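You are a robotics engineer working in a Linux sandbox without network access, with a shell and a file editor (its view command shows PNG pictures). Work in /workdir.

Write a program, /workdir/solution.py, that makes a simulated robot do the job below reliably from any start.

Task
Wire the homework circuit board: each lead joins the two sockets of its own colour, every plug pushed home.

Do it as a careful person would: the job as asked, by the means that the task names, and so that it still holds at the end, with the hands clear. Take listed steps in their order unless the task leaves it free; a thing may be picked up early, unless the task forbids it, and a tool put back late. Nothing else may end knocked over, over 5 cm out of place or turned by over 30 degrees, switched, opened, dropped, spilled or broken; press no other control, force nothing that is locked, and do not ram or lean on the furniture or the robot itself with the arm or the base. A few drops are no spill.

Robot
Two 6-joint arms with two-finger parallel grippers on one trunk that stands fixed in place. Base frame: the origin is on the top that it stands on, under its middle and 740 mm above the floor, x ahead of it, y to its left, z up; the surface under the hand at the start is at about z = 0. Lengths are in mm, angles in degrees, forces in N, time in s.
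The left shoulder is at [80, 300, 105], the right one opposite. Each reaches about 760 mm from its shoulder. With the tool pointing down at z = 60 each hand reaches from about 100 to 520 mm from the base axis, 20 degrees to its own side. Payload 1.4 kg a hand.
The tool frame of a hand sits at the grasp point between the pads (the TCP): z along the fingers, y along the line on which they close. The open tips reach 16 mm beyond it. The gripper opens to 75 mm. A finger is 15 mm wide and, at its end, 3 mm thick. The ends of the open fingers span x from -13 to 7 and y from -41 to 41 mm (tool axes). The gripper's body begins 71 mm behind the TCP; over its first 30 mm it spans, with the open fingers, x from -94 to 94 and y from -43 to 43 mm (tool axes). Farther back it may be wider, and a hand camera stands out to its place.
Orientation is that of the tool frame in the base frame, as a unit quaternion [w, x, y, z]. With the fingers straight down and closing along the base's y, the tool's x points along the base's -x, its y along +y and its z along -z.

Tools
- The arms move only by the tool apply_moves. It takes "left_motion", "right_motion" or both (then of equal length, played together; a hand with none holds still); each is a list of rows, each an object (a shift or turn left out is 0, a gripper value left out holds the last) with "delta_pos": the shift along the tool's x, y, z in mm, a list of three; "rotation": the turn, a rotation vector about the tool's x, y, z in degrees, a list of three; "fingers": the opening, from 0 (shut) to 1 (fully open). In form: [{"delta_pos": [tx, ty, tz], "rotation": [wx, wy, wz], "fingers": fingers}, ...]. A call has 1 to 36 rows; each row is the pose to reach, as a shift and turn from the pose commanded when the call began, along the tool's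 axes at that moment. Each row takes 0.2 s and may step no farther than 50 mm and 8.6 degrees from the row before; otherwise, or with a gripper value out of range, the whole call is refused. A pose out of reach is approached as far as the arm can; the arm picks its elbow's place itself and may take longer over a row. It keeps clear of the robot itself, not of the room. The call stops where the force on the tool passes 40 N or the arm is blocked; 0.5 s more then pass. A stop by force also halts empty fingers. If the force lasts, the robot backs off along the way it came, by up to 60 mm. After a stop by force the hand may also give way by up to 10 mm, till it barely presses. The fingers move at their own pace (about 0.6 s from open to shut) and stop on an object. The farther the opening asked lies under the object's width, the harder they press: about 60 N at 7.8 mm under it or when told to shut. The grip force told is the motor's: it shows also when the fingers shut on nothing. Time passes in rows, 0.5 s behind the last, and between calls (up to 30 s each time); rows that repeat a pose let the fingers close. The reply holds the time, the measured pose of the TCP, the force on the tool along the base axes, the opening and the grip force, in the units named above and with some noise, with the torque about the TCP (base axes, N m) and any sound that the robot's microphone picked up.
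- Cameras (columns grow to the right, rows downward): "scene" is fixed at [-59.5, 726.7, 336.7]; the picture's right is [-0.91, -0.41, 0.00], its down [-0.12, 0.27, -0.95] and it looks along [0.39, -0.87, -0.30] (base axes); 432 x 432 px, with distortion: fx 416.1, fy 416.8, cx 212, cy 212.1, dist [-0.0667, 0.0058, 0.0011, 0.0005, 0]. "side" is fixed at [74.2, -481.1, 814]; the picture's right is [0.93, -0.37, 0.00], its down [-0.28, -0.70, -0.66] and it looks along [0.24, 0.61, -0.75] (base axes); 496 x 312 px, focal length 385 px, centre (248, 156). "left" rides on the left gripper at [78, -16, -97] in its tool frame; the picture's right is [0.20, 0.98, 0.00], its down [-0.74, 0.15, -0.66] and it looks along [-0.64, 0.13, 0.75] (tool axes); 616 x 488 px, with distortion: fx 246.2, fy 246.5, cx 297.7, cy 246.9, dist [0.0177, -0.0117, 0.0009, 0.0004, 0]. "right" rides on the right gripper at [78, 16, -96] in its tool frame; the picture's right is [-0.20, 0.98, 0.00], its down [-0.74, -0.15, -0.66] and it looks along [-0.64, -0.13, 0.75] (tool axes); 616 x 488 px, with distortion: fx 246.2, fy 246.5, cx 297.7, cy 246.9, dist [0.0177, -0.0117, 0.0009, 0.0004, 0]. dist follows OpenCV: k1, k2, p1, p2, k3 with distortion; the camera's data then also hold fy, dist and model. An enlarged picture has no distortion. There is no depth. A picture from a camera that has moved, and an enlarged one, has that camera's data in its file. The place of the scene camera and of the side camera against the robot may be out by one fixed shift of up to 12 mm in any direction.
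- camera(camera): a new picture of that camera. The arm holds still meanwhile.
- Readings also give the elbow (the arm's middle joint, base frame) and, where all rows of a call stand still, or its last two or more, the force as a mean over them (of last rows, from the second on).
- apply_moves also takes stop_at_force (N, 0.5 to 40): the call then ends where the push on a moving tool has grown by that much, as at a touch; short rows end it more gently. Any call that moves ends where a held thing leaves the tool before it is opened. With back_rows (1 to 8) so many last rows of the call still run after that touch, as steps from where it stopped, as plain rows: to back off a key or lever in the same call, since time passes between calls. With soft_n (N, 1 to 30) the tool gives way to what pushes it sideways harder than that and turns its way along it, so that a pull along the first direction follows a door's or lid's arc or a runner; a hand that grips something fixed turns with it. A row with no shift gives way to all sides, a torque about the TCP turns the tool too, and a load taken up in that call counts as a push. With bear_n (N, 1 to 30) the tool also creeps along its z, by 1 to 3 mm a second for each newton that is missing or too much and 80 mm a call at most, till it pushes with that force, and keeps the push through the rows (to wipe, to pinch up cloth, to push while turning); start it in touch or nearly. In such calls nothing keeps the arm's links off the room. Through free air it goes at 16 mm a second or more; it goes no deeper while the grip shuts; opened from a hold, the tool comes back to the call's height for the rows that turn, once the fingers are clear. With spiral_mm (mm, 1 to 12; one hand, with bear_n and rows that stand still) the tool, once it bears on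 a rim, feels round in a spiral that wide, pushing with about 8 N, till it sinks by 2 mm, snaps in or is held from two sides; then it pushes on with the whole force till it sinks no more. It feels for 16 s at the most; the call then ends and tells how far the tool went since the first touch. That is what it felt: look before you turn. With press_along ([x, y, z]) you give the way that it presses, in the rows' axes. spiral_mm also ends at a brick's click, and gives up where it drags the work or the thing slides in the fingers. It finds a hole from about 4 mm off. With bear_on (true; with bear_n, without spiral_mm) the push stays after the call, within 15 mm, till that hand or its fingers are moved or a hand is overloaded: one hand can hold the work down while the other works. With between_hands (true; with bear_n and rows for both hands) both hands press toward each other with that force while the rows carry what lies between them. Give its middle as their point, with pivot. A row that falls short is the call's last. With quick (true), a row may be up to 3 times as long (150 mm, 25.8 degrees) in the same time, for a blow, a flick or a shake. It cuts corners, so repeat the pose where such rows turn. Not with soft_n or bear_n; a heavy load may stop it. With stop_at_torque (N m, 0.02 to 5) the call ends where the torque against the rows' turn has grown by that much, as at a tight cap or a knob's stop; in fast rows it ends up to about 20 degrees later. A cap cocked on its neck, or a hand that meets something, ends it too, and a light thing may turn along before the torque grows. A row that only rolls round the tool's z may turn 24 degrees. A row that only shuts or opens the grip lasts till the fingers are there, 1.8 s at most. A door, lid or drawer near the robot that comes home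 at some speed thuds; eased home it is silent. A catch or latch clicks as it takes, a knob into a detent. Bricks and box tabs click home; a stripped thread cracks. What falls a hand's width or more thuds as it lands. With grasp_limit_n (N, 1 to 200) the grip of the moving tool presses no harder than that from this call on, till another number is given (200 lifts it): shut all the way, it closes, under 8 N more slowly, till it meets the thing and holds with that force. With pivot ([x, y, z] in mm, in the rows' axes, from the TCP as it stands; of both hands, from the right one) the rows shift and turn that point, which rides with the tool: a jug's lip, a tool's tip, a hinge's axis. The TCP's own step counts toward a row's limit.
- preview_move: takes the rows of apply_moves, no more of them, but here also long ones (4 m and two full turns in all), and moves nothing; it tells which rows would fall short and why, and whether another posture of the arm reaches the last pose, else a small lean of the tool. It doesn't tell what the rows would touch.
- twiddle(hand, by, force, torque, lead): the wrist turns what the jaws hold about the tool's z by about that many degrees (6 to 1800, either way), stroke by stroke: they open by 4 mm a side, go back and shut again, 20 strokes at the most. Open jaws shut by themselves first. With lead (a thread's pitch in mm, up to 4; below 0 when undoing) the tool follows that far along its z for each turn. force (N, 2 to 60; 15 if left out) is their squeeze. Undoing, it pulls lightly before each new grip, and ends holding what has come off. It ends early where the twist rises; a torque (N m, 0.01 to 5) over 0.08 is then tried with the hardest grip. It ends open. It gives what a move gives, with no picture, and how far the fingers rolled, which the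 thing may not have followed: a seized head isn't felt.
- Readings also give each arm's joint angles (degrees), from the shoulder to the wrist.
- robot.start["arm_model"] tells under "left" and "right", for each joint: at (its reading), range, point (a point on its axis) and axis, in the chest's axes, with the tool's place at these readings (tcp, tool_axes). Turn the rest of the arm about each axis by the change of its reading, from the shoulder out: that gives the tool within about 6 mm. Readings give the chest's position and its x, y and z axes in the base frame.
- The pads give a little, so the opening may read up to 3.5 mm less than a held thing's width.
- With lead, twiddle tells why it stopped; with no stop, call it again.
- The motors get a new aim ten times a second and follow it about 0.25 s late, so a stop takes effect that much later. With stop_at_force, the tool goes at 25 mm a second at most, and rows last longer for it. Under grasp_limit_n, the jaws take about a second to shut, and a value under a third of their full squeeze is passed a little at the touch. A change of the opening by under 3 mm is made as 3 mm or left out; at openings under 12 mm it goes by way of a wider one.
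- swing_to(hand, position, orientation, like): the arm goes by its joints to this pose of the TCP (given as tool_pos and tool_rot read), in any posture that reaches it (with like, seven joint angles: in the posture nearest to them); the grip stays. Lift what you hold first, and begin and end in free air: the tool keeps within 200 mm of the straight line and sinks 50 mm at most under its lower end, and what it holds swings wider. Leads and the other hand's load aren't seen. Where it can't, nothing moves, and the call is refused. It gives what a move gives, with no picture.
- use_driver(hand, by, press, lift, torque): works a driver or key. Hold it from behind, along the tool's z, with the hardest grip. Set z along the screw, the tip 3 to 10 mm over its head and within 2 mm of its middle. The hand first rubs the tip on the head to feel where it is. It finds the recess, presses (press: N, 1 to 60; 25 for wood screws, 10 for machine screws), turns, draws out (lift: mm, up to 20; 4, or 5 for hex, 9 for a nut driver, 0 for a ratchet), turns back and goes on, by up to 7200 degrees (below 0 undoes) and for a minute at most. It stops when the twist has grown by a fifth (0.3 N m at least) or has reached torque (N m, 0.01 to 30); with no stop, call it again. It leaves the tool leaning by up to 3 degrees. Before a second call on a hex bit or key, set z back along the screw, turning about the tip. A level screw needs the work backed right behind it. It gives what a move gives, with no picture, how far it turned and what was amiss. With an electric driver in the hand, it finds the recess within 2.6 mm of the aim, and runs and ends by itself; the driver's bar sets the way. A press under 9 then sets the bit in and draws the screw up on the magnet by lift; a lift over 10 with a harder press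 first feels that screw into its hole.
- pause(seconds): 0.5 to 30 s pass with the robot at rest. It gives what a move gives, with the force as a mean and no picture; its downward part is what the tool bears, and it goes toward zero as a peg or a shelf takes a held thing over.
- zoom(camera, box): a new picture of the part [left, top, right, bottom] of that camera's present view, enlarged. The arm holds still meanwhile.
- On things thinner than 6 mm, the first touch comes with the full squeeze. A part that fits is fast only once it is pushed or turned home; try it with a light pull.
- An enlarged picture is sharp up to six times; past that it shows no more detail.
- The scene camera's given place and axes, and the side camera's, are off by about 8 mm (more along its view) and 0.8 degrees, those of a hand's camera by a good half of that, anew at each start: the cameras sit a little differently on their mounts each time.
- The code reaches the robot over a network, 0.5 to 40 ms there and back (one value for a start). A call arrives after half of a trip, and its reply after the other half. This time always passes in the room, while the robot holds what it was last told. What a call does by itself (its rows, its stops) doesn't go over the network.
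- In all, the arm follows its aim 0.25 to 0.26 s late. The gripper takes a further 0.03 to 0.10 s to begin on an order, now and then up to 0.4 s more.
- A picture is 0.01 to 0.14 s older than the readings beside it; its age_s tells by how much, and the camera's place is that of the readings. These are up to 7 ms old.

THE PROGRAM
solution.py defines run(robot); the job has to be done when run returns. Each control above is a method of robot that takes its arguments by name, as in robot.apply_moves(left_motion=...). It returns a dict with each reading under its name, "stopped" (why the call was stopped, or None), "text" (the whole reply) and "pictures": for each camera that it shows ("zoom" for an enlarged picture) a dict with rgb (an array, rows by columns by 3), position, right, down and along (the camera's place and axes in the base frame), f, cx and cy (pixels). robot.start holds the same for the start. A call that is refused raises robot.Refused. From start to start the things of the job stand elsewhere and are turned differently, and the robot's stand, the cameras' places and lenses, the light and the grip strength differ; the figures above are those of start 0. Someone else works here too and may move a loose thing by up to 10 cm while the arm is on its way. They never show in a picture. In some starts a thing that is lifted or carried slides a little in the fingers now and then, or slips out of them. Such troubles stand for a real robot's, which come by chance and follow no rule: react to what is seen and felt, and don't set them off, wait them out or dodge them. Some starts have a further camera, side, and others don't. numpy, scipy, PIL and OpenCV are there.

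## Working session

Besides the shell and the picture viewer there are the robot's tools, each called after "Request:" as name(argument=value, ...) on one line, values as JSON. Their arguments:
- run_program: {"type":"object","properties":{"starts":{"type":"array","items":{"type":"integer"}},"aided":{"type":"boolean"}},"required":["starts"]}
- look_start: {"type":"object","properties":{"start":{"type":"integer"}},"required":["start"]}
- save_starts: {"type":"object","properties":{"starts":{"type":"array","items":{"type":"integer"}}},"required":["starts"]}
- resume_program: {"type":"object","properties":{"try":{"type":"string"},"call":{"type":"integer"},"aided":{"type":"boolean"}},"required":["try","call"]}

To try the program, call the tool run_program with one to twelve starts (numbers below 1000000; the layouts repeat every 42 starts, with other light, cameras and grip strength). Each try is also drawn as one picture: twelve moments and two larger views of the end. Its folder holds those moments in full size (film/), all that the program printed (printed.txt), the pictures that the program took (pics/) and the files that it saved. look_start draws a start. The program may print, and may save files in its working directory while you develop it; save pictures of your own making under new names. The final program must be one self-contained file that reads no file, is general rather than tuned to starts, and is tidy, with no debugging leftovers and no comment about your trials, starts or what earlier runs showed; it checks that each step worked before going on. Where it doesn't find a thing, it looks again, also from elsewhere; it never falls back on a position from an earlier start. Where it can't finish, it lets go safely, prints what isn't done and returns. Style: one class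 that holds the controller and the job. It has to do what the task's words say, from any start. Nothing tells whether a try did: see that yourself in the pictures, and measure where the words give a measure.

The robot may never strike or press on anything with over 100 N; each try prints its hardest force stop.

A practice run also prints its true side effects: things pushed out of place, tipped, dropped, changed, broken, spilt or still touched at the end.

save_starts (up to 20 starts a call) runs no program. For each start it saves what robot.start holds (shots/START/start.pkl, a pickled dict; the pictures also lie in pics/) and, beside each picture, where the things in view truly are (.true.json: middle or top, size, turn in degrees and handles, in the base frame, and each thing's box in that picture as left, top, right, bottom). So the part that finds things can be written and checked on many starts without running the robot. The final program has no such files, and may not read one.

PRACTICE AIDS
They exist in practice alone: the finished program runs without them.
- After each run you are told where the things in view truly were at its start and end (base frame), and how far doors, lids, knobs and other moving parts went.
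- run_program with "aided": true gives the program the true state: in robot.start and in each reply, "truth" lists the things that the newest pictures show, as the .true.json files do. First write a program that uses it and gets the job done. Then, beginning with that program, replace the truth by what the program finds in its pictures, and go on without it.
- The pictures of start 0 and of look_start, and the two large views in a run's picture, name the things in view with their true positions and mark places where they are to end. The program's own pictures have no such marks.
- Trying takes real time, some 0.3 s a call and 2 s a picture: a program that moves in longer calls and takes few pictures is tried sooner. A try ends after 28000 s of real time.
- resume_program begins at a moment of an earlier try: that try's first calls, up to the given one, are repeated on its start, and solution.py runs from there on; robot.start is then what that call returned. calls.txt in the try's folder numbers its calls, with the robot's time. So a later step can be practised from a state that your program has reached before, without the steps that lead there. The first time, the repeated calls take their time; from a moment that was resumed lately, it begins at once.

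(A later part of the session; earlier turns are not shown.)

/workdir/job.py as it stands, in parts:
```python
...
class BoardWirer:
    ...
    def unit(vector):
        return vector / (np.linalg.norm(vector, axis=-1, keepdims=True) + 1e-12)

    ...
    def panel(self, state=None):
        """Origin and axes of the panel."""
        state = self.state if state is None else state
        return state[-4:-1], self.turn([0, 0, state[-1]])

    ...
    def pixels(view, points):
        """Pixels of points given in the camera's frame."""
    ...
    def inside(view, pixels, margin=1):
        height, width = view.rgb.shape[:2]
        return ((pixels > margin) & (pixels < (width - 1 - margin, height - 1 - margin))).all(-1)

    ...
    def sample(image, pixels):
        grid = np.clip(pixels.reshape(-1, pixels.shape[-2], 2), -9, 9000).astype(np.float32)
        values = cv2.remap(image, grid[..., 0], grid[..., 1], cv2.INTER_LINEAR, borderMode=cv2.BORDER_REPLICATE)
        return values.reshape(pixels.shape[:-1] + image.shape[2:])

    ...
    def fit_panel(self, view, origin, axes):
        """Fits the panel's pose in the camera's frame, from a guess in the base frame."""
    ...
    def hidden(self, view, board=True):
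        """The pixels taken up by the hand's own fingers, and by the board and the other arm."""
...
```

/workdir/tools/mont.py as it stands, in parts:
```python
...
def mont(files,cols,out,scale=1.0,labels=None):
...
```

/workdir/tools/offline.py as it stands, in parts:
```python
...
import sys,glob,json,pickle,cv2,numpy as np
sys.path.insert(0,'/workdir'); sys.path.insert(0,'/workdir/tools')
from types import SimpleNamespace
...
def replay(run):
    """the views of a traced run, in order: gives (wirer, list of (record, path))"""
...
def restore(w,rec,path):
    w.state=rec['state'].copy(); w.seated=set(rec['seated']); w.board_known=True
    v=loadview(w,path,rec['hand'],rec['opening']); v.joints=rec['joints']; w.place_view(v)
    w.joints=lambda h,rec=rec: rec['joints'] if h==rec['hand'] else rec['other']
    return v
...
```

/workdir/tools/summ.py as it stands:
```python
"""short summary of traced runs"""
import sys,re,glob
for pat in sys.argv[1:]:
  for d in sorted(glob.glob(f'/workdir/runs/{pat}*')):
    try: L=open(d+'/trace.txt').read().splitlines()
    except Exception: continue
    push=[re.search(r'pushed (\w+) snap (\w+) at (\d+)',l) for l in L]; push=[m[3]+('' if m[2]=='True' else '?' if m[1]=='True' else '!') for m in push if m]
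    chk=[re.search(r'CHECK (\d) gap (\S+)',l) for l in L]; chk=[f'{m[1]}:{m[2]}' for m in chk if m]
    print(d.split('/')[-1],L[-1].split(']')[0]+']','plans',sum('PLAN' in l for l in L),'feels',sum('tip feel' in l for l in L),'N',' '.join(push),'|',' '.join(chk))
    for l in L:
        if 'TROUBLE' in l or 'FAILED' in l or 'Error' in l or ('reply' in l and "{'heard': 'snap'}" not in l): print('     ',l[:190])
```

Request:
run_program(starts=[12,13,14,15,16,17,18,19,20,21], aided=true)

```text
start 12: the program ran to its end; ended at 1022 s after 641 calls; force stops 0; side effects: none; picture: runs/025_start12/film.png
truly, at the start (base frame, mm): yellow test lead middle [151.0, 85.0, 6.0]; yellow banana plug middle [149.0, 212.0, 6.0], turned -5.0 degrees; yellow banana plug middle [188.0, 208.0, 6.0], turned -6.0 degrees; blue test lead middle [235.0, 160.0, 5.0]; blue banana plug middle [212.0, 285.0, 6.0], turned 3.0 degrees; blue banana plug middle [252.0, 287.0, 6.0], turned 3.0 degrees; red test lead middle [295.0, -202.0, 5.0]; red banana plug middle [178.0, -194.0, 6.0], turned 77.0 degrees; red banana plug middle [187.0, -155.0, 6.0], turned 77.0 degrees; black test lead middle [303.0, 129.0, 3.0]; black banana plug middle [288.0, 247.0, 6.0], turned 0.0 degrees; black banana plug middle [330.0, 247.0, 6.0], turned 0.0 degrees; homework circuit board middle [453.0, 160.0, 62.0], turned -80.0 degrees; yellow fish t-shirt middle [426.0, 628.0, 32.0], its own corners (two of the hem, then the upper outer ends) [[408.0, 619.0, 21.0], [429.0, 613.0, 1.0], [445.0, 688.0, 1.0], [450.0, 523.0, 8.0]], the middle of its top edge [488.0, 624.0, 1.0], 19% lying open
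truly, at the end (base frame, mm): yellow test lead middle [274.0, 159.0, 29.0]; yellow banana plug middle [369.0, 290.0, 45.0], turned -80.0 degrees; yellow banana plug middle [405.0, 89.0, 45.0], turned -80.0 degrees; blue test lead middle [286.0, 132.0, 29.0]; blue banana plug middle [411.0, 48.0, 45.0], turned -79.0 degrees; blue banana plug middle [376.0, 250.0, 45.0], turned 100.0 degrees; red test lead middle [306.0, 152.0, 29.0]; red banana plug middle [397.0, 129.0, 45.0], turned -80.0 degrees; red banana plug middle [383.0, 210.0, 45.0], turned 100.0 degrees; black test lead middle [313.0, 71.0, 26.0]; black banana plug middle [419.0, 8.0, 45.0], turned -80.0 degrees; black banana plug middle [390.0, 169.0, 45.0], turned -79.0 degrees; yellow fish t-shirt middle [426.0, 628.0, 32.0], its own corners (two of the hem, then the upper outer ends) [[408.0, 619.0, 21.0], [429.0, 613.0, 1.0], [445.0, 688.0, 1.0], [450.0, 523.0, 8.0]], the middle of its top edge [488.0, 624.0, 1.0], 19% lying open; homework circuit board middle [453.0, 160.0, 62.0], turned -80.0 degrees
the black plug did not go into its socket
seated [0, 1, 2, 3, 4, 5, 6, 7] calls 641 real 1577 s

start 13: the program ran to its end; ended at 919 s after 593 calls; force stops 0; side effects: none; picture: runs/025_start13/film.png
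truly, at the start (base frame, mm): yellow test lead middle [172.0, 84.0, 5.0]; yellow banana plug middle [151.0, 210.0, 6.0], turned -1.0 degrees; yellow banana plug middle [185.0, 213.0, 6.0], turned 0.0 degrees; blue test lead middle [207.0, 167.0, 3.0]; blue banana plug middle [221.0, 295.0, 6.0], turned -17.0 degrees; blue banana plug middle [260.0, 283.0, 6.0], turned -17.0 degrees; red test lead middle [267.0, -224.0, 5.0]; red banana plug middle [157.0, -185.0, 6.0], turned 61.0 degrees; red banana plug middle [176.0, -150.0, 6.0], turned 61.0 degrees; black test lead middle [310.0, 146.0, 3.0]; black banana plug middle [304.0, 266.0, 6.0], turned -5.0 degrees; black banana plug middle [345.0, 262.0, 6.0], turned -4.0 degrees; homework circuit board middle [470.0, 130.0, 62.0], turned -74.0 degrees; yellow fish t-shirt middle [426.0, 628.0, 32.0], its own corners (two of the hem, then the upper outer ends) [[408.0, 619.0, 21.0], [429.0, 613.0, 1.0], [445.0, 688.0, 1.0], [450.0, 523.0, 8.0]], the middle of its top edge [488.0, 624.0, 1.0], 19% lying open
truly, at the end (base frame, mm): yellow test lead middle [298.0, 100.0, 32.0]; yellow banana plug middle [374.0, 252.0, 45.0], turned -73.0 degrees; yellow banana plug middle [429.0, 55.0, 45.0], turned -74.0 degrees; blue test lead middle [323.0, 84.0, 24.0]; blue banana plug middle [440.0, 15.0, 45.0], turned -74.0 degrees; blue banana plug middle [385.0, 213.0, 45.0], turned -72.0 degrees; red test lead middle [338.0, 84.0, 30.0]; red banana plug middle [418.0, 94.0, 45.0], turned -74.0 degrees; red banana plug middle [396.0, 173.0, 45.0], turned -74.0 degrees; black test lead middle [328.0, 41.0, 32.0]; black banana plug middle [451.0, -24.0, 45.0], turned -74.0 degrees; black banana plug middle [407.0, 134.0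, 45.0], turned 106.0 degrees; yellow fish t-shirt middle [426.0, 628.0, 32.0], its own corners (two of the hem, then the upper outer ends) [[408.0, 619.0, 21.0], [429.0, 613.0, 1.0], [445.0, 688.0, 1.0], [450.0, 523.0, 8.0]], the middle of its top edge [488.0, 624.0, 1.0], 19% lying open; homework circuit board middle [470.0, 130.0, 62.0], turned -74.0 degrees
the red plug cannot be pushed in as it is held
seated [0, 1, 2, 3, 4, 5, 6, 7] calls 593 real 1399 s

start 14: the program ran to its end; ended at 831 s after 525 calls; force stops 0; side effects: none; picture: runs/025_start14/film.png
truly, at the start (base frame, mm): yellow test lead middle [174.0, 117.0, 6.0]; yellow banana plug middle [148.0, 242.0, 6.0], turned 5.0 degrees; yellow banana plug middle [188.0, 245.0, 6.0], turned 5.0 degrees; blue test lead middle [237.0, 101.0, 6.0]; blue banana plug middle [221.0, 227.0, 6.0], turned 0.0 degrees; blue banana plug middle [262.0, 226.0, 6.0], turned 0.0 degrees; red test lead middle [335.0, -71.0, 5.0]; red banana plug middle [236.0, -133.0, 6.0], turned 113.0 degrees; red banana plug middle [220.0, -96.0, 6.0], turned 113.0 degrees; black test lead middle [323.0, 131.0, 3.0]; black banana plug middle [294.0, 247.0, 6.0], turned 7.0 degrees; black banana plug middle [336.0, 252.0, 6.0], turned 7.0 degrees; homework circuit board middle [452.0, 140.0, 62.0], turned -78.0 degrees; yellow fish t-shirt middle [426.0, 628.0, 32.0], its own corners (two of the hem, then the upper outer ends) [[408.0, 619.0, 21.0], [429.0, 613.0, 1.0], [445.0, 688.0, 1.0], [450.0, 523.0, 8.0]], the middle of its top edge [488.0, 624.0, 1.0], 19% lying open
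truly, at the end (base frame, mm): yellow test lead middle [271.0, 140.0, 31.0]; yellow banana plug middle [365.0, 269.0, 45.0], turned -78.0 degrees; yellow banana plug middle [406.0, 68.0, 45.0], turned -78.0 degrees; blue test lead middle [281.0, 104.0, 27.0]; blue banana plug middle [373.0, 229.0, 45.0], turned -71.0 degrees; blue banana plug middle [414.0, 28.0, 45.0], turned -68.0 degrees; red test lead middle [336.0, 113.0, 31.0]; red banana plug middle [397.0, 108.0, 45.0], turned -79.0 degrees; red banana plug middle [381.0, 189.0, 45.0], turned -78.0 degrees; black test lead middle [332.0, 85.0, 42.0]; black banana plug middle [422.0, -12.0, 45.0], turned -78.0 degrees; black banana plug middle [389.0, 148.0, 45.0], turned 101.0 degrees; yellow fish t-shirt middle [426.0, 628.0, 32.0], its own corners (two of the hem, then the upper outer ends) [[408.0, 619.0, 21.0], [429.0, 613.0, 1.0], [445.0, 688.0, 1.0], [450.0, 523.0, 8.0]], the middle of its top edge [488.0, 624.0, 1.0], 19% lying open; homework circuit board middle [452.0, 140.0, 62.0], turned -78.0 degrees
seated [0, 1, 2, 3, 4, 5, 6, 7] calls 525 real 1291 s

start 15: the program ran to its end; ended at 852 s after 535 calls; force stops 0; side effects: none; picture: runs/025_start15/film.png
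truly, at the start (base frame, mm): yellow test lead middle [226.0, 85.0, 4.0]; yellow banana plug middle [205.0, 212.0, 6.0], turned 0.0 degrees; yellow banana plug middle [246.0, 212.0, 6.0], turned 0.0 degrees; blue test lead middle [237.0, 155.0, 7.0]; blue banana plug middle [256.0, 282.0, 6.0], turned -20.0 degrees; blue banana plug middle [294.0, 269.0, 6.0], turned -19.0 degrees; red test lead middle [337.0, -140.0, 5.0]; red banana plug middle [231.0, -190.0, 6.0], turned 106.0 degrees; red banana plug middle [220.0, -152.0, 6.0], turned 106.0 degrees; black test lead middle [360.0, 113.0, 3.0]; black banana plug middle [349.0, 232.0, 6.0], turned -3.0 degrees; black banana plug middle [391.0, 230.0, 6.0], turned -3.0 degrees; homework circuit board middle [492.0, 161.0, 62.0], turned -94.0 degrees; yellow fish t-shirt middle [476.0, 628.0, 32.0], its own corners (two of the hem, then the upper outer ends) [[458.0, 619.0, 21.0], [479.0, 613.0, 1.0], [495.0, 688.0, 1.0], [500.0, 523.0, 8.0]], the middle of its top edge [538.0, 624.0, 1.0], 19% lying open
truly, at the end (base frame, mm): yellow test lead middle [339.0, 204.0, 28.0]; yellow banana plug middle [429.0, 104.0, 45.0], turned -94.0 degrees; yellow banana plug middle [444.0, 308.0, 45.0], turned -93.0 degrees; blue test lead middle [338.0, 167.0, 28.0]; blue banana plug middle [425.0, 63.0, 45.0], turned -94.0 degrees; blue banana plug middle [441.0, 267.0, 45.0], turned -94.0 degrees; red test lead middle [331.0, 186.0, 22.0]; red banana plug middle [432.0, 145.0, 45.0], turned -94.0 degrees; red banana plug middle [437.0, 227.0, 45.0], turned -6.0 degrees; black test lead middle [335.0, 110.0, 28.0]; black banana plug middle [423.0, 22.0, 45.0], turned -94.0 degrees; black banana plug middle [435.0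, 186.0, 45.0], turned -90.0 degrees; yellow fish t-shirt middle [476.0, 628.0, 32.0], its own corners (two of the hem, then the upper outer ends) [[458.0, 619.0, 21.0], [479.0, 613.0, 1.0], [495.0, 688.0, 1.0], [500.0, 523.0, 8.0]], the middle of its top edge [538.0, 624.0, 1.0], 19% lying open; homework circuit board middle [493.0, 161.0, 62.0], turned -94.0 degrees
seated [0, 1, 2, 3, 4, 5, 6, 7] calls 535 real 1378 s

start 16: the program ran to its end; ended at 828 s after 537 calls; force stops 0; side effects: none; picture: runs/025_start16/film.png
truly, at the start (base frame, mm): yellow test lead middle [182.0, 92.0, 5.0]; yellow banana plug middle [153.0, 220.0, 6.0], turned 0.0 degrees; yellow banana plug middle [194.0, 219.0, 6.0], turned 0.0 degrees; blue test lead middle [238.0, 168.0, 7.0]; blue banana plug middle [256.0, 294.0, 6.0], turned -17.0 degrees; blue banana plug middle [294.0, 282.0, 6.0], turned -17.0 degrees; red test lead middle [269.0, -161.0, 5.0]; red banana plug middle [166.0, -217.0, 6.0], turned 109.0 degrees; red banana plug middle [153.0, -179.0, 6.0], turned 109.0 degrees; black test lead middle [291.0, 83.0, 3.0]; black banana plug middle [299.0, 201.0, 6.0], turned -8.0 degrees; black banana plug middle [339.0, 195.0, 6.0], turned -8.0 degrees; homework circuit board middle [449.0, 92.0, 62.0], turned -81.0 degrees; yellow fish t-shirt middle [426.0, 628.0, 32.0], its own corners (two of the hem, then the upper outer ends) [[408.0, 619.0, 21.0], [429.0, 613.0, 1.0], [445.0, 688.0, 1.0], [450.0, 523.0, 8.0]], the middle of its top edge [488.0, 624.0, 1.0], 19% lying open
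truly, at the end (base frame, mm): yellow test lead middle [273.0, 85.0, 29.0]; yellow banana plug middle [367.0, 224.0, 45.0], turned -80.0 degrees; yellow banana plug middle [400.0, 21.0, 45.0], turned -80.0 degrees; blue test lead middle [298.0, 63.0, 25.0]; blue banana plug middle [407.0, -19.0, 45.0], turned -81.0 degrees; blue banana plug middle [374.0, 183.0, 45.0], turned -80.0 degrees; red test lead middle [356.0, 79.0, 19.0]; red banana plug middle [393.0, 62.0, 45.0], turned -81.0 degrees; red banana plug middle [379.0, 143.0, 45.0], turned -81.0 degrees; black test lead middle [306.0, 16.0, 28.0]; black banana plug middle [414.0, -59.0, 45.0], turned -80.0 degrees; black banana plug middle [387.0, 102.0, 45.0], turned 99.0 degrees; yellow fish t-shirt middle [426.0, 628.0, 32.0], its own corners (two of the hem, then the upper outer ends) [[408.0, 619.0, 21.0], [429.0, 613.0, 1.0], [445.0, 688.0, 1.0], [450.0, 523.0, 8.0]], the middle of its top edge [488.0, 624.0, 1.0], 19% lying open; homework circuit board middle [450.0, 92.0, 62.0], turned -81.0 degrees
seated [0, 1, 2, 3, 4, 5, 6, 7] calls 537 real 1265 s

start 17: the program ran to its end; ended at 963 s after 610 calls; force stops 0; side effects: none; picture: runs/025_start17/film.png
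truly, at the start (base frame, mm): yellow test lead middle [256.0, 170.0, 3.0]; yellow banana plug middle [160.0, 258.0, 6.0], turned 38.0 degrees; yellow banana plug middle [191.0, 283.0, 6.0], turned 38.0 degrees; blue test lead middle [244.0, 25.0, 5.0]; blue banana plug middle [218.0, 167.0, 7.0], turned 8.0 degrees; blue banana plug middle [276.0, 130.0, 6.0], turned 5.0 degrees; red test lead middle [260.0, -165.0, 5.0]; red banana plug middle [143.0, -180.0, 6.0], turned 88.0 degrees; red banana plug middle [145.0, -139.0, 6.0], turned 88.0 degrees; black test lead middle [278.0, 162.0, 5.0]; black banana plug middle [288.0, 282.0, 6.0], turned -14.0 degrees; black banana plug middle [327.0, 272.0, 6.0], turned -13.0 degrees; homework circuit board middle [449.0, 105.0, 62.0], turned -77.0 degrees; yellow fish t-shirt middle [426.0, 628.0, 32.0], its own corners (two of the hem, then the upper outer ends) [[408.0, 619.0, 21.0], [429.0, 613.0, 1.0], [445.0, 688.0, 1.0], [450.0, 523.0, 8.0]], the middle of its top edge [488.0, 624.0, 1.0], 19% lying open
truly, at the end (base frame, mm): yellow test lead middle [301.0, 92.0, 35.0]; yellow banana plug middle [359.0, 232.0, 45.0], turned -79.0 degrees; yellow banana plug middle [404.0, 32.0, 45.0], turned -77.0 degrees; blue test lead middle [298.0, 58.0, 37.0]; blue banana plug middle [368.0, 192.0, 45.0], turned 92.0 degrees; blue banana plug middle [413.0, -8.0, 45.0], turned -76.0 degrees; red test lead middle [315.0, 89.0, 23.0]; red banana plug middle [377.0, 152.0, 45.0], turned -77.0 degrees; red banana plug middle [395.0, 72.0, 45.0], turned 102.0 degrees; black test lead middle [324.0, 23.0, 29.0]; black banana plug middle [386.0, 112.0, 45.0], turned -77.0 degrees; black banana plug middle [423.0, -48.0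, 45.0], turned 101.0 degrees; yellow fish t-shirt middle [426.0, 628.0, 32.0], its own corners (two of the hem, then the upper outer ends) [[408.0, 619.0, 21.0], [429.0, 613.0, 1.0], [445.0, 688.0, 1.0], [450.0, 523.0, 8.0]], the middle of its top edge [488.0, 624.0, 1.0], 19% lying open; homework circuit board middle [450.0, 105.0, 62.0], turned -77.0 degrees
the fingers did not close on the blue plug alone
the yellow plug cannot be pushed in as it is held
seated [0, 1, 2, 3, 4, 5, 6, 7] calls 610 real 1588 s

start 18: the program ran to its end; ended at 876 s after 557 calls; force stops 0; side effects: none; picture: runs/025_start18/film.png
truly, at the start (base frame, mm): yellow test lead middle [148.0, 101.0, 6.0]; yellow banana plug middle [148.0, 229.0, 6.0], turned -7.0 degrees; yellow banana plug middle [188.0, 224.0, 6.0], turned -7.0 degrees; blue test lead middle [237.0, 86.0, 4.0]; blue banana plug middle [221.0, 212.0, 6.0], turned 0.0 degrees; blue banana plug middle [262.0, 212.0, 6.0], turned 0.0 degrees; red test lead middle [258.0, -218.0, 5.0]; red banana plug middle [144.0, -192.0, 6.0], turned 68.0 degrees; red banana plug middle [159.0, -154.0, 6.0], turned 68.0 degrees; black test lead middle [303.0, 94.0, 4.0]; black banana plug middle [290.0, 212.0, 6.0], turned 0.0 degrees; black banana plug middle [331.0, 212.0, 6.0], turned 0.0 degrees; homework circuit board middle [460.0, 151.0, 62.0], turned -75.0 degrees; yellow fish t-shirt middle [426.0, 628.0, 32.0], its own corners (two of the hem, then the upper outer ends) [[408.0, 619.0, 21.0], [429.0, 613.0, 1.0], [445.0, 688.0, 1.0], [450.0, 523.0, 8.0]], the middle of its top edge [488.0, 624.0, 1.0], 19% lying open
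truly, at the end (base frame, mm): yellow test lead middle [281.0, 135.0, 31.0]; yellow banana plug middle [365.0, 274.0, 45.0], turned -75.0 degrees; yellow banana plug middle [417.0, 76.0, 45.0], turned -75.0 degrees; blue test lead middle [295.0, 110.0, 28.0]; blue banana plug middle [428.0, 37.0, 45.0], turned -75.0 degrees; blue banana plug middle [375.0, 235.0, 45.0], turned 105.0 degrees; red test lead middle [295.0, 119.0, 22.0]; red banana plug middle [407.0, 116.0, 45.0], turned 105.0 degrees; red banana plug middle [386.0, 195.0, 45.0], turned -75.0 degrees; black test lead middle [309.0, 50.0, 23.0]; black banana plug middle [396.0, 155.0, 45.0], turned -75.0 degrees; black banana plug middle [438.0, -3.0, 45.0], turned -74.0 degrees; yellow fish t-shirt middle [426.0, 628.0, 32.0], its own corners (two of the hem, then the upper outer ends) [[408.0, 619.0, 21.0], [429.0, 613.0, 1.0], [445.0, 688.0, 1.0], [450.0, 523.0, 8.0]], the middle of its top edge [488.0, 624.0, 1.0], 19% lying open; homework circuit board middle [460.0, 151.0, 62.0], turned -75.0 degrees
seated [0, 1, 2, 3, 4, 5, 6, 7] calls 557 real 1338 s

start 19: the program ran to its end; ended at 911 s after 567 calls; force stops 0; side effects: none; picture: runs/025_start19/film.png
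truly, at the start (base frame, mm): yellow test lead middle [168.0, 85.0, 6.0]; yellow banana plug middle [153.0, 212.0, 6.0], turned 0.0 degrees; yellow banana plug middle [193.0, 212.0, 6.0], turned 0.0 degrees; blue test lead middle [237.0, 86.0, 5.0]; blue banana plug middle [221.0, 212.0, 6.0], turned 0.0 degrees; blue banana plug middle [261.0, 212.0, 6.0], turned 0.0 degrees; red test lead middle [316.0, -184.0, 5.0]; red banana plug middle [204.0, -219.0, 6.0], turned 98.0 degrees; red banana plug middle [199.0, -180.0, 6.0], turned 98.0 degrees; black test lead middle [308.0, 107.0, 3.0]; black banana plug middle [291.0, 225.0, 6.0], turned 1.0 degrees; black banana plug middle [332.0, 226.0, 6.0], turned 2.0 degrees; homework circuit board middle [460.0, 158.0, 62.0], turned -79.0 degrees; yellow fish t-shirt middle [426.0, 628.0, 32.0], its own corners (two of the hem, then the upper outer ends) [[408.0, 619.0, 21.0], [429.0, 613.0, 1.0], [445.0, 688.0, 1.0], [450.0, 523.0, 8.0]], the middle of its top edge [488.0, 624.0, 1.0], 19% lying open
truly, at the end (base frame, mm): yellow test lead middle [282.0, 152.0, 28.0]; yellow banana plug middle [373.0, 287.0, 45.0], turned -78.0 degrees; yellow banana plug middle [414.0, 86.0, 45.0], turned -78.0 degrees; blue test lead middle [289.0, 126.0, 29.0]; blue banana plug middle [381.0, 247.0, 45.0], turned 96.0 degrees; blue banana plug middle [422.0, 46.0, 45.0], turned 100.0 degrees; red test lead middle [303.0, 137.0, 25.0]; red banana plug middle [406.0, 126.0, 45.0], turned -78.0 degrees; red banana plug middle [389.0, 207.0, 45.0], turned 101.0 degrees; black test lead middle [323.0, 66.0, 24.0]; black banana plug middle [430.0, 6.0, 45.0], turned -78.0 degrees; black banana plug middle [397.0, 166.0, 45.0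], turned -77.0 degrees; yellow fish t-shirt middle [426.0, 628.0, 32.0], its own corners (two of the hem, then the upper outer ends) [[408.0, 619.0, 21.0], [429.0, 613.0, 1.0], [445.0, 688.0, 1.0], [450.0, 523.0, 8.0]], the middle of its top edge [488.0, 624.0, 1.0], 19% lying open; homework circuit board middle [460.0, 158.0, 62.0], turned -79.0 degrees
seated [0, 1, 2, 3, 4, 5, 6, 7] calls 567 real 1454 s

start 20: the program ran to its end; ended at 864 s after 547 calls; force stops 0; side effects: none; picture: runs/025_start20/film.png
truly, at the start (base frame, mm): yellow test lead middle [227.0, 54.0, 5.0]; yellow banana plug middle [201.0, 182.0, 6.0], turned 0.0 degrees; yellow banana plug middle [243.0, 181.0, 6.0], turned 0.0 degrees; blue test lead middle [294.0, 36.0, 4.0]; blue banana plug middle [271.0, 162.0, 6.0], turned 0.0 degrees; blue banana plug middle [313.0, 162.0, 6.0], turned 0.0 degrees; red test lead middle [390.0, -83.0, 4.0]; red banana plug middle [282.0, -128.0, 6.0], turned 104.0 degrees; red banana plug middle [272.0, -88.0, 6.0], turned 104.0 degrees; black test lead middle [348.0, 25.0, 4.0]; black banana plug middle [352.0, 144.0, 6.0], turned -9.0 degrees; black banana plug middle [391.0, 138.0, 6.0], turned -8.0 degrees; homework circuit board middle [516.0, 82.0, 62.0], turned -86.0 degrees; yellow fish t-shirt middle [476.0, 578.0, 32.0], its own corners (two of the hem, then the upper outer ends) [[458.0, 569.0, 21.0], [479.0, 563.0, 1.0], [495.0, 638.0, 1.0], [500.0, 473.0, 8.0]], the middle of its top edge [538.0, 574.0, 1.0], 19% lying open
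truly, at the end (base frame, mm): yellow test lead middle [339.0, 97.0, 28.0]; yellow banana plug middle [447.0, 221.0, 45.0], turned -85.0 degrees; yellow banana plug middle [461.0, 16.0, 45.0], turned -86.0 degrees; blue test lead middle [344.0, 76.0, 36.0]; blue banana plug middle [464.0, -25.0, 45.0], turned -85.0 degrees; blue banana plug middle [450.0, 180.0, 45.0], turned 94.0 degrees; red test lead middle [380.0, 120.0, 37.0]; red banana plug middle [453.0, 139.0, 45.0], turned -86.0 degrees; red banana plug middle [458.0, 57.0, 45.0], turned -86.0 degrees; black test lead middle [392.0, -6.0, 26.0]; black banana plug middle [455.0, 98.0, 45.0], turned -84.0 degrees; black banana plug middle [467.0, -66.0, 45.0], turned 94.0 degrees; yellow fish t-shirt middle [476.0, 578.0, 32.0], its own corners (two of the hem, then the upper outer ends) [[458.0, 569.0, 21.0], [479.0, 563.0, 1.0], [495.0, 638.0, 1.0], [500.0, 473.0, 8.0]], the middle of its top edge [538.0, 574.0, 1.0], 19% lying open; homework circuit board middle [517.0, 82.0, 62.0], turned -86.0 degrees
seated [0, 1, 2, 3, 4, 5, 6, 7] calls 547 real 1363 s

start 21: the program ran to its end; ended at 920 s after 587 calls; force stops 0; side effects: none; picture: runs/025_start21/film.png
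truly, at the start (base frame, mm): yellow test lead middle [168.0, 35.0, 6.0]; yellow banana plug middle [153.0, 162.0, 6.0], turned 0.0 degrees; yellow banana plug middle [193.0, 162.0, 6.0], turned 0.0 degrees; blue test lead middle [238.0, 36.0, 5.0]; blue banana plug middle [221.0, 162.0, 6.0], turned 0.0 degrees; blue banana plug middle [263.0, 162.0, 6.0], turned 0.0 degrees; red test lead middle [337.0, -252.0, 5.0]; red banana plug middle [221.0, -267.0, 6.0], turned 89.0 degrees; red banana plug middle [222.0, -227.0, 6.0], turned 88.0 degrees; black test lead middle [294.0, 112.0, 6.0]; black banana plug middle [296.0, 231.0, 6.0], turned -7.0 degrees; black banana plug middle [336.0, 226.0, 6.0], turned -7.0 degrees; homework circuit board middle [473.0, 65.0, 62.0], turned -87.0 degrees; yellow fish t-shirt middle [426.0, 578.0, 32.0], its own corners (two of the hem, then the upper outer ends) [[408.0, 569.0, 21.0], [429.0, 563.0, 1.0], [445.0, 638.0, 1.0], [450.0, 473.0, 8.0]], the middle of its top edge [488.0, 574.0, 1.0], 19% lying open
truly, at the end (base frame, mm): yellow test lead middle [318.0, 94.0, 32.0]; yellow banana plug middle [417.0, 2.0, 45.0], turned -88.0 degrees; yellow banana plug middle [410.0, 207.0, 45.0], turned -88.0 degrees; blue test lead middle [299.0, 55.0, 25.0]; blue banana plug middle [410.0, 166.0, 45.0], turned -87.0 degrees; blue banana plug middle [418.0, -39.0, 45.0], turned -87.0 degrees; red test lead middle [349.0, 46.0, 35.0]; red banana plug middle [416.0, 43.0, 45.0], turned -88.0 degrees; red banana plug middle [413.0, 125.0, 45.0], turned -88.0 degrees; black test lead middle [325.0, -3.0, 24.0]; black banana plug middle [420.0, -80.0, 45.0], turned -87.0 degrees; black banana plug middle [414.0, 84.0, 45.0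], turned -87.0 degrees; yellow fish t-shirt middle [426.0, 578.0, 32.0], its own corners (two of the hem, then the upper outer ends) [[408.0, 569.0, 21.0], [429.0, 563.0, 1.0], [445.0, 638.0, 1.0], [450.0, 473.0, 8.0]], the middle of its top edge [488.0, 574.0, 1.0], 19% lying open; homework circuit board middle [475.0, 66.0, 62.0], turned -88.0 degrees
the left hand was stopped in row 4 (left hand): the held thing left the tool; the commanded pose is now the measured one
seated [0, 1, 2, 3, 4, 5, 6, 7] calls 587 real 1412 s
```

```bash
cd /workdir; python tools/summ.py 025 | cut -c1-230; sl(){ awk -F'[][ ]' -v a=$2 -v b=$3 '$2>=a && $2<=b' runs/$1/trace.txt | cut -c1-200; echo; }; grep -B75 "did not go into" runs/025_start12/trace.txt | cut -c1-150; for s in 13 17; do grep -B4 "cannot be pushed" runs/025_start$s/trace.txt | cut -c1-150; done; grep -B8 -A6 "TROUBLE" runs/025_start21/trace.txt | cut -c1-170
```

```text
025_start12 [640 1018s] plans 11 feels 24 N 9 13 9 13 9 13 17 13 | 7:-1.2 3:-0.5 4:-0.5 2:-0.8 6:0.0 1:-0.5 5:-0.8 0:-0.8 0:-0.8 1:-0.5 2:-0.8 3:-0.8 4:-0.8 5:-0.8 6:0.0 7:-0.8
      [162 277s] TROUBLE the black plug did not go into its socket
      [556 908s]     reply None {'right hand out of reach, approached as far as the arm can': "row 1 (row 1: the arm would meet the robot's body; short by 6.0 mm and 0.0 degrees)"}
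025_start13 [592 914s] plans 12 feels 10 N 13 13 13 9 13 13 13 13 | 7:-1.0 3:-0.8 2:-0.8 4:-0.5 1:-0.8 6:-0.8 5:-0.8 0:-0.5 0:-0.5 1:-0.5 2:-0.5 3:-0.8 4:-0.8 5:-0.8 6:-0.8 7:-1.0
      [197 306s] TROUBLE the red plug cannot be pushed in as it is held
025_start14 [524 826s] plans 9 feels 12 N 9 9 13 9 13 13 13 9 | 7:-0.8 3:-0.5 2:-0.5 4:-0.5 6:-0.8 1:-0.5 5:-0.5 0:-0.5 0:-0.5 1:-0.5 2:-0.8 3:-0.8 4:-0.8 5:-0.5 6:-0.5 7:-0.5
025_start15 [534 847s] plans 10 feels 17 N 9 13 13 13 13 13 13 13 | 7:-0.8 3:-0.5 4:-0.5 2:0.5 6:-0.8 1:-0.5 5:-0.8 0:-0.5 0:-0.5 1:-0.5 2:0.5 3:-0.8 4:-0.8 5:-0.5 6:-0.5 7:-0.5
025_start16 [536 823s] plans 10 feels 11 N 9 9 9 9 9 13 9 13 | 7:-0.5 3:-0.8 2:0.2 4:0.0 1:-0.8 6:-0.8 5:-0.5 0:-0.2 0:-0.5 1:-0.5 2:0.5 3:-1.0 4:-0.2 5:-0.5 6:-0.5 7:-0.5
025_start17 [609 958s] plans 12 feels 13 N 9 9 13 13 13 17 17 13 | 3:-0.5 7:-0.8 2:-0.5 4:-0.8 6:-0.8 1:-0.5 5:-0.2 0:-0.5 0:-0.5 1:-0.5 2:-0.5 3:-0.8 4:-0.5 5:-0.8 6:-0.8 7:-0.8
      [364 570s] TROUBLE the fingers did not close on the blue plug alone
      [445 708s] TROUBLE the yellow plug cannot be pushed in as it is held
025_start18 [556 871s] plans 10 feels 12 N 9 9 13 9 13 13 13 9 | 7:-0.8 3:-0.2 2:-0.5 4:-0.2 6:-1.0 1:-0.5 5:-0.5 0:-0.5 0:-0.5 1:-0.5 2:-0.2 3:-0.5 4:-0.2 5:-0.8 6:-0.5 7:-0.5
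      [477 768s]     reply None {'right hand out of reach, approached as far as the arm can': "row 2 (row 2: the arm would meet the robot's body; short by 5.0 mm and 0.0 degrees)"}
025_start19 [566 906s] plans 10 feels 18 N 13 9 13 13 13 17 13 9 | 7:-0.8 3:-0.5 4:-0.8 2:0.0 6:-0.5 1:-0.5 5:-1.0 0:-0.8 0:-0.5 1:-0.5 2:0.0 3:-0.5 4:-0.5 5:-0.5 6:-0.8 7:-0.5
025_start20 [546 860s] plans 10 feels 10 N 9 9 13 13 13 13 9 13 | 3:-0.8 7:-1.0 2:-0.8 4:-0.8 6:-1.0 1:-0.8 5:-0.8 0:-0.5 0:-0.5 1:-0.5 2:-0.5 3:-0.5 4:-0.8 5:-0.5 6:-0.2 7:-0.5
025_start21 [586 915s] plans 12 feels 13 N 13 13 9 13 9 13 13 9 | 3:-0.2 7:-1.0 2:-0.5 4:-0.8 6:-1.0 1:0.5 5:-1.0 0:-0.5 0:-0.5 1:0.8 2:-0.5 3:-0.2 4:-0.8 5:-0.8 6:-0.8 7:-0.8
      [183 287s]     reply stopped in row 4 (left hand): the held thing left the tool; the commanded pose is now the measured one {}
      [183 287s] TROUBLE the left hand was stopped in row 4 (left hand): the held thing left the tool; the commanded pose is now the measured one
[44 74s]   low look [290.6 257.8   6.7] 92 sup 0.94
[47 76s]   touch right off [ 0.8 -0.7  8.1] F [0.5, 0.8, -0.2]
[51 80s]   touch right off [ 0.9 -1.  -0.9] F [0.4, 1.7, -0.8]
[52 81s]   shut 11.0
[53 82s]   picked w 11.0 54.3 held [-5.7  0.  17. ]
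[54 82s]   held change along 0.9 up -0.7 side 0.1 pitch -0.6 tip 1.3 looks 1
[56 88s]   held change along -0.0 up -0.0 side 0.0 pitch -0.1 tip 0.1 looks 2
[57 88s]   socket moved [-2.3 -2.  -0.8] vs filtered [ 0.5  0.2 -0.9] lean [ 0.1 -0.8]
[57 88s]   push 7 roll 15.0 holder [34. -7. 36.] hd 15 tilt 44 force 32 cost 2.5
[59 92s]   socket moved [ 0.2  0.2 -0.6] vs filtered [ 0.5  0.3 -0.6] lean [ 0.1 -0.5]
[63 96s]   touch left off [ 1.2 -0.9  3.5] F [-2.2, 2.3, -0.7]
[66 101s]   holding [27.6 -5.2 26.1] F [0.1, -1.4, 26.4] turn [ 0.1  2.5 -0.5] 
[68 104s]   held change along -0.0 up 0.1 side 0.0 pitch 0.3 tip 0.2 looks 3
[69 104s]   socket moved [-0.3 -0.6  0.1] vs filtered [0.5 0.3 0. ] lean [ 0.2 -1.5]
[71 105s]   held change along -0.0 up -0.0 side 0.0 pitch -0.0 tip 0.0 looks 4
[72 105s]   socket moved [ 3.2 -0.5 -0.5] vs filtered [ 1.2  0.5 -0.6] lean [ 0.2 -1.5]
[74 108s]   socket moved [ 2.8 -0.6  0.6] vs filtered [0.8 0.3 0.6] lean [ 0.1 -1. ]
[74 108s]     tip touch [-1.5 -0.9  2.5] axis [ 0.4 -1.6] F [ 1.  4. -1.] lag 26
[75 113s]     tip feel_ [ 3.4 -0.3  1.3] axis [-0.2 -0.6] F [-3. -0. -0.] lag 23
[76 118s]     reply None {'heard': 'snap'}
[76 118s]     tip push_ [16.  -1.9  1.3] axis [ 0.1 -1. ] F [-12.   0.   1.] lag 64
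[77 119s]     tip push_ [13.1  0.8  0.2] axis [ 0.7 -1.7] F [4. 3. 1.] lag 3
[77 119s]    pushed True snap True at 9 N
[87 134s] CHECK 7 gap -1.2 fit 153 rim 19 true gap -0.1 board [403.8 151.3] 10.0
[87 134s] STEP seated [7]
[90 141s] survey left [326. 245. 153.] blue(212,280,92|0.80) blue(253,283,93|1.13) black(312,166,81|1.26)
[91 141s]   inspect black [312. 166.] -> [311.8 165.9   5.7] 81 score 1.22 lead 0.79 sup 1.00 true [310.4 167.    6. ] 82 tilt 90
[92 141s]   inspect black [330. 244.] -> None true [310.4 167.    6. ] 82 tilt 90
[92 141s] PLAN black [312. 166.] right flip 0.0 skew 0.0 roll 0.0 tilt 35.0 ahead 11.2 open 25.0 cost 0.0 land None
[96 153s]   inspect black [312. 166.] -> [314.1 174.7   6.2] 82 score 1.13 lead 0.51 sup 0.97 true [310.4 167.    6. ] 82 tilt 90
[98 155s]   low look [312.2 176.6   6.5] 82 sup 0.97
[101 157s]   touch right off [1.5 2.6 5.8] F [0.8, 1.0, -0.4]
[105 161s]   touch right off [0.5 0.1 3.6] F [1.5, 5.5, -0.4]
[106 162s]   shut 10.6
[107 163s]   picked w 10.6 54.2 held [ 3.5  0.  10.4]
[108 163s]   held change along -0.8 up -0.3 side 1.6 pitch -4.8 tip 3.4 looks 1
[110 168s]   held change along -0.0 up 0.1 side -0.0 pitch 0.2 tip 0.2 looks 2
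[111 168s]   socket moved [2.  1.6 1.2] vs filtered [0.1 0.  1.4] lean [0.  0.3]
[111 168s]   push 3 roll 15.0 holder [ 16. 123.  36.] hd -60 tilt 52 force 32 cost 2.6
[113 173s]   socket moved [-0.1 -0.3  0.8] vs filtered [-0.  -0.   0.9] lean [0.1 0.2]
[117 176s]   touch left off [-1.2 -1.2  5.2] F [-0.8, -1.9, -1.9]
[120 180s]   holding [ 17.1 132.2  30. ] F [-0.4, -0.3, 28.6] turn [2.  0.9 1. ] 
[122 183s]   held change along 3.5 up -1.5 side 0.2 pitch 3.2 tip 3.4 looks 1
[123 183s]   socket moved [-0.  -0.3  1.8] vs filtered [0.1 0.  1.7] lean [ 0.  -0.9]
[125 185s]   held change along -0.0 up -0.1 side -0.0 pitch -0.3 tip 0.2 looks 2
[126 185s]   socket moved [ 1.7 -0.3  1.3] vs filtered [ 0.2 -0.   1.3] lean [-0.  -0.8]
[128 187s]   socket moved [ 2.4 -1.4  1.8] vs filtered [ 0.2 -0.1  1.7] lean [-0.  -0.5]
[128 187s]     tip touch [-4.9  1.3  1.7] axis [ 0.5 -1.5] F [2. 6. 2.] lag 28
[129 192s]     tip feel_ [ 0.7  1.1 -0.7] axis [ 0.5 -1.4] F [-5. -2. -1.] lag 28
[130 197s]     tip feel_ [ 1.   1.2 -1.6] axis [ 0.6 -1.3] F [-4.  0. -1.] lag 29
[131 202s]     tip feel_ [ 0.9  1.2 -1.3] axis [ 0.7 -1.5] F [-2.  1.  1.] lag 30
[132 207s]     tip feel_ [ 1.   0.9 -0.9] axis [ 0.6 -1.4] F [-2.  1. -1.] lag 30
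[133 212s]     tip feel_ [1.  0.3 0.3] axis [ 0.7 -1.6] F [-5.  0. -2.] lag 30
[136 214s]   held change along -0.0 up 0.2 side -0.0 pitch 0.6 tip 0.5 looks 3
[137 214s]   socket moved [-4.   1.6  1.4] vs filtered [-0.2  0.1  1.3] lean [ 0.  -0.6]
[139 216s]   held change along -0.0 up 0.1 side -0.0 pitch 0.3 tip 0.2 looks 4
[140 216s]   socket moved [ 1.9 -0.5  0.3] vs filtered [ 0.1 -0.   0.3] lean [-0.  -0.7]
[142 218s]   socket moved [ 2.1 -1.1  0. ] vs filtered [ 0.2 -0.1  0. ] lean [-0.  -0.5]
[142 218s]     tip touch [-3.8  0.6  3.2] axis [ 0.7 -1.6] F [-9. -8. -1.] lag 27
[143 224s]     tip feel_ [0.2 1.  1.8] axis [ 0.5 -1.6] F [-3.  2.  1.] lag 26
[144 228s]     tip feel_ [0.1 1.3 0.4] axis [ 0.3 -1.2] F [-3.  1.  1.] lag 26
[145 233s]     tip feel_ [-0.   1.4  0.2] axis [ 0.3 -1.1] F [-4. -1.  0.] lag 27
[146 238s]     tip feel_ [ 0.5  1.6 -1.3] axis [ 0.5 -1.1] F [-5. -3. -1.] lag 27
[147 243s]     tip feel_ [ 0.5  1.3 -1.2] axis [ 0.7 -1.4] F [-4. -1. -1.] lag 28
[150 246s]   held change along -0.0 up 0.0 side -0.0 pitch 0.0 tip 0.0 looks 5
[151 246s]   socket moved [-4.   2.   0.7] vs filtered [-0.2  0.2  0.7] lean [ 0.  -0.8]
[153 247s]   held change along -0.0 up -0.1 side -0.0 pitch -0.5 tip 0.4 looks 6
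[154 247s]   socket moved [ 2.  -0.5  0.4] vs filtered [ 0.1 -0.   0.4] lean [-0.  -0.6]
[156 250s]   socket moved [ 2.9 -2.   0.5] vs filtered [ 0.2 -0.1  0.5] lean [-0.  -0.5]
[156 250s]     tip touch [-9.3  4.5  3.3] axis [ 1.1 -1.8] F [-6. -2. -1.] lag 31
[157 255s]     tip feel_ [-0.1  3.9  0.1] axis [ 1.2 -1.5] F [-6.  1. -1.] lag 32
[158 260s]     tip feel_ [-0.1  2.2  0.4] axis [ 1.2 -1.6] F [-5.  1. -0.] lag 32
[159 265s]     tip feel_ [ 0.  -0.3  0.6] axis [ 1.3 -1.6] F [-5.  0.  0.] lag 32
[160 270s]     tip feel_ [-0.2 -2.7  0.9] axis [ 1.1 -1.5] F [-6. -2. -1.] lag 31
[161 275s]     tip feel_ [ 0.5 -1.5 -2.8] axis [ 0.9 -1.8] F [-5.  1.  0.] lag 31
[162 277s] TROUBLE the black plug did not go into its socket
[194 304s]   touch right off [-0.  -0.3  0.8] F [0.8, 0.1, -1.1]
[195 305s]   shut 10.9
[196 306s]   picked w 10.9 60.0 held [-2.   0.  14.3]
[197 306s]   held change along -1.0 up 2.5 side 0.9 pitch 15.6 tip 10.9 looks 1
[197 306s] TROUBLE the red plug cannot be pushed in as it is held
[442 705s]   touch right off [-1.1 -1.8  0.1] F [0.9, 0.8, -0.2]
[443 706s]   shut 10.9
[444 708s]   picked w 10.9 59.1 held [-1.4 -0.  13.9]
[445 708s]   held change along -1.7 up -0.6 side 0.0 pitch 4.8 tip 2.7 looks 1
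[445 708s] TROUBLE the yellow plug cannot be pushed in as it is held
[168 263s]   inspect red [ 232. -270.] -> [ 231.8 -270.2    6.1] -127 score 1.30 lead 1.00 sup 1.00 true [ 227.5 -269.8    6. ] -128 tilt 90
[168 263s] PLAN red [ 212. -173.] left flip 0.0 skew 0.0 roll 0.0 tilt 35.0 ahead 11.2 open 25.0 cost 0.8 land None
[172 277s]   inspect red [ 212. -173.] -> [ 206.3 -183.1    7. ] -144 score 1.09 lead 0.61 sup 1.00 true [ 208.2 -173.6    6. ] -143 tilt 90
[174 278s]   low look [ 204.2 -182.4    7.2] -144 sup 1.00
[177 281s]   touch left off [-1.9  0.4  4.9] F [-3.3, 6.2, 0.4]
[181 284s]   touch left off [0.  0.8 0.4] F [-0.3, 0.5, -0.8]
[182 285s]   shut 10.5
[183 287s]     reply stopped in row 4 (left hand): the held thing left the tool; the commanded pose is now the measured one {}
[183 287s] TROUBLE the left hand was stopped in row 4 (left hand): the held thing left the tool; the commanded pose is now the measured one
[186 291s] STEP seated [3, 7]
[190 300s] survey right [ 219. -168.  150.] red(232,-269,-129|1.22) red(198,-175,-158|1.23) blue(263,158,-98|0.64)
[191 300s]   inspect red [ 198. -175.] -> [ 197.6 -175.     5.8] -158 score 1.27 lead 0.93 sup 0.94 true [ 193.7 -175.5    6. ] -158 tilt 90
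[192 300s]   inspect red [ 232. -269.] -> [ 232.  -268.3    6.1] -129 score 1.30 lead 1.00 sup 1.00 true [ 227.5 -268.9    6. ] -129 tilt 90
[193 300s]   preview right [ 230. -271.   16.] 42 True
[194 300s]   preview right [ 184. -133.   16.] 41 True
```

```bash
cd /workdir && cat > /tmp/ov.py <<'E'
import sys,re; sys.path.insert(0,'/workdir/tools')
from offline import *
rows=[]
for s in range(12,22):
    run=f'025_start{s}'; w,recs=replay(run)
    for l in open(f'runs/{run}/trace.txt'):
        if ' survey ' not in l: continue
        n=int(l[1:].split()[0]); v=restore(w,*recs[n]); o,A=w.panel()
        local=(o+w.SOCKETS@A.T-v.origin)@v.axes; px=w.pixels(v,local)
        hid=w.hidden(v,False).astype(np.float32)
        iv=w.inside(v,px,30)&(local[:,2]>50); free=iv&(w.sample(hid,px)<0.5)
        steep=free&(w.unit(o+w.SOCKETS@A.T-v.origin)@A[:,0]>0.35)
        f=w.fit_panel(v,o,A); rows.append((steep.sum(),free.sum(),iv.sum(),round((o-v.origin)@A[:,0]),f.support if f else 0,s,n))
rows.sort(); print(len(rows))
for r in rows:
    if r[4]<90 or r[0]<3: print(*r)
E
python /tmp/ov.py; cat > /tmp/pic.py <<'E'
import sys; sys.path.insert(0,'/workdir/tools')
from offline import *; from mont import mont
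fs=[];lab=[]
for a in sys.argv[2:]:
    run,ns=a.split(':'); w,recs=replay(run)
    for n in ns.split(','): fs.append(recs[int(n)][1]); lab.append(run+':'+n)
mont(fs,min(len(fs),int(sys.argv[1])),'/workdir/viz/a.png',0.7,lab)
E
python /tmp/pic.py 3 025_start12:108,125,128 025_start13:197 025_start17:445 025_start21:174
```

```text
132
2 2 5 351 77 19 234
2 2 7 412 59 18 243
3 3 5 300 84 12 240
3 3 8 306 58 19 151
4 4 4 160 86 16 283
4 4 7 336 87 18 183
4 4 8 287 79 16 444
4 4 8 323 82 19 475
4 4 8 327 78 19 419
4 4 8 346 58 12 268
4 4 8 355 54 12 326
```

View /workdir/viz/a.png

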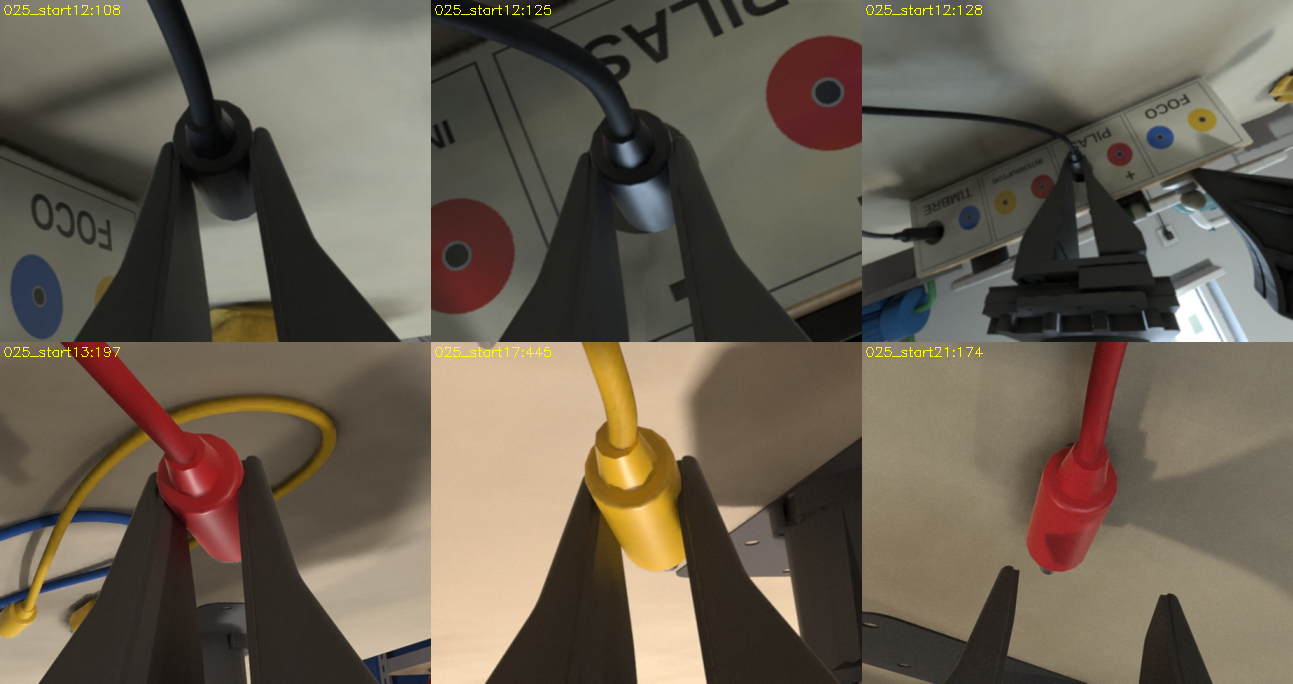

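```bash
cd /workdir && cat > /tmp/al.py <<'E'
import sys,re,time; sys.path.insert(0,'/workdir/tools')
from offline import *
rng=np.random.default_rng(0); bad=0; tot=0
for s in range(12,22):
    run=f'025_start{s}'; w,recs=replay(run)
    wide=[n for n,(r,f) in recs.items() if 'zoom' not in f and n>34]
    for n in rng.choice(wide,14,replace=False):
        v=restore(w,*recs[n]); o,A=w.panel(); f0=w.fit_panel(v,o,A)
        for dy in (-82,-41,41,82):
          for dx in (0,):
            f=w.fit_panel(v,o+A@[dx,dy,0],A); tot+=1
            if f: bad+=1; print(s,n,dy,f.support,f.rims,'true',f0 and f0.support,f0 and f0.rims)
print(bad,tot)
E
python /tmp/al.py | tail -40
```

```text
0 560
```

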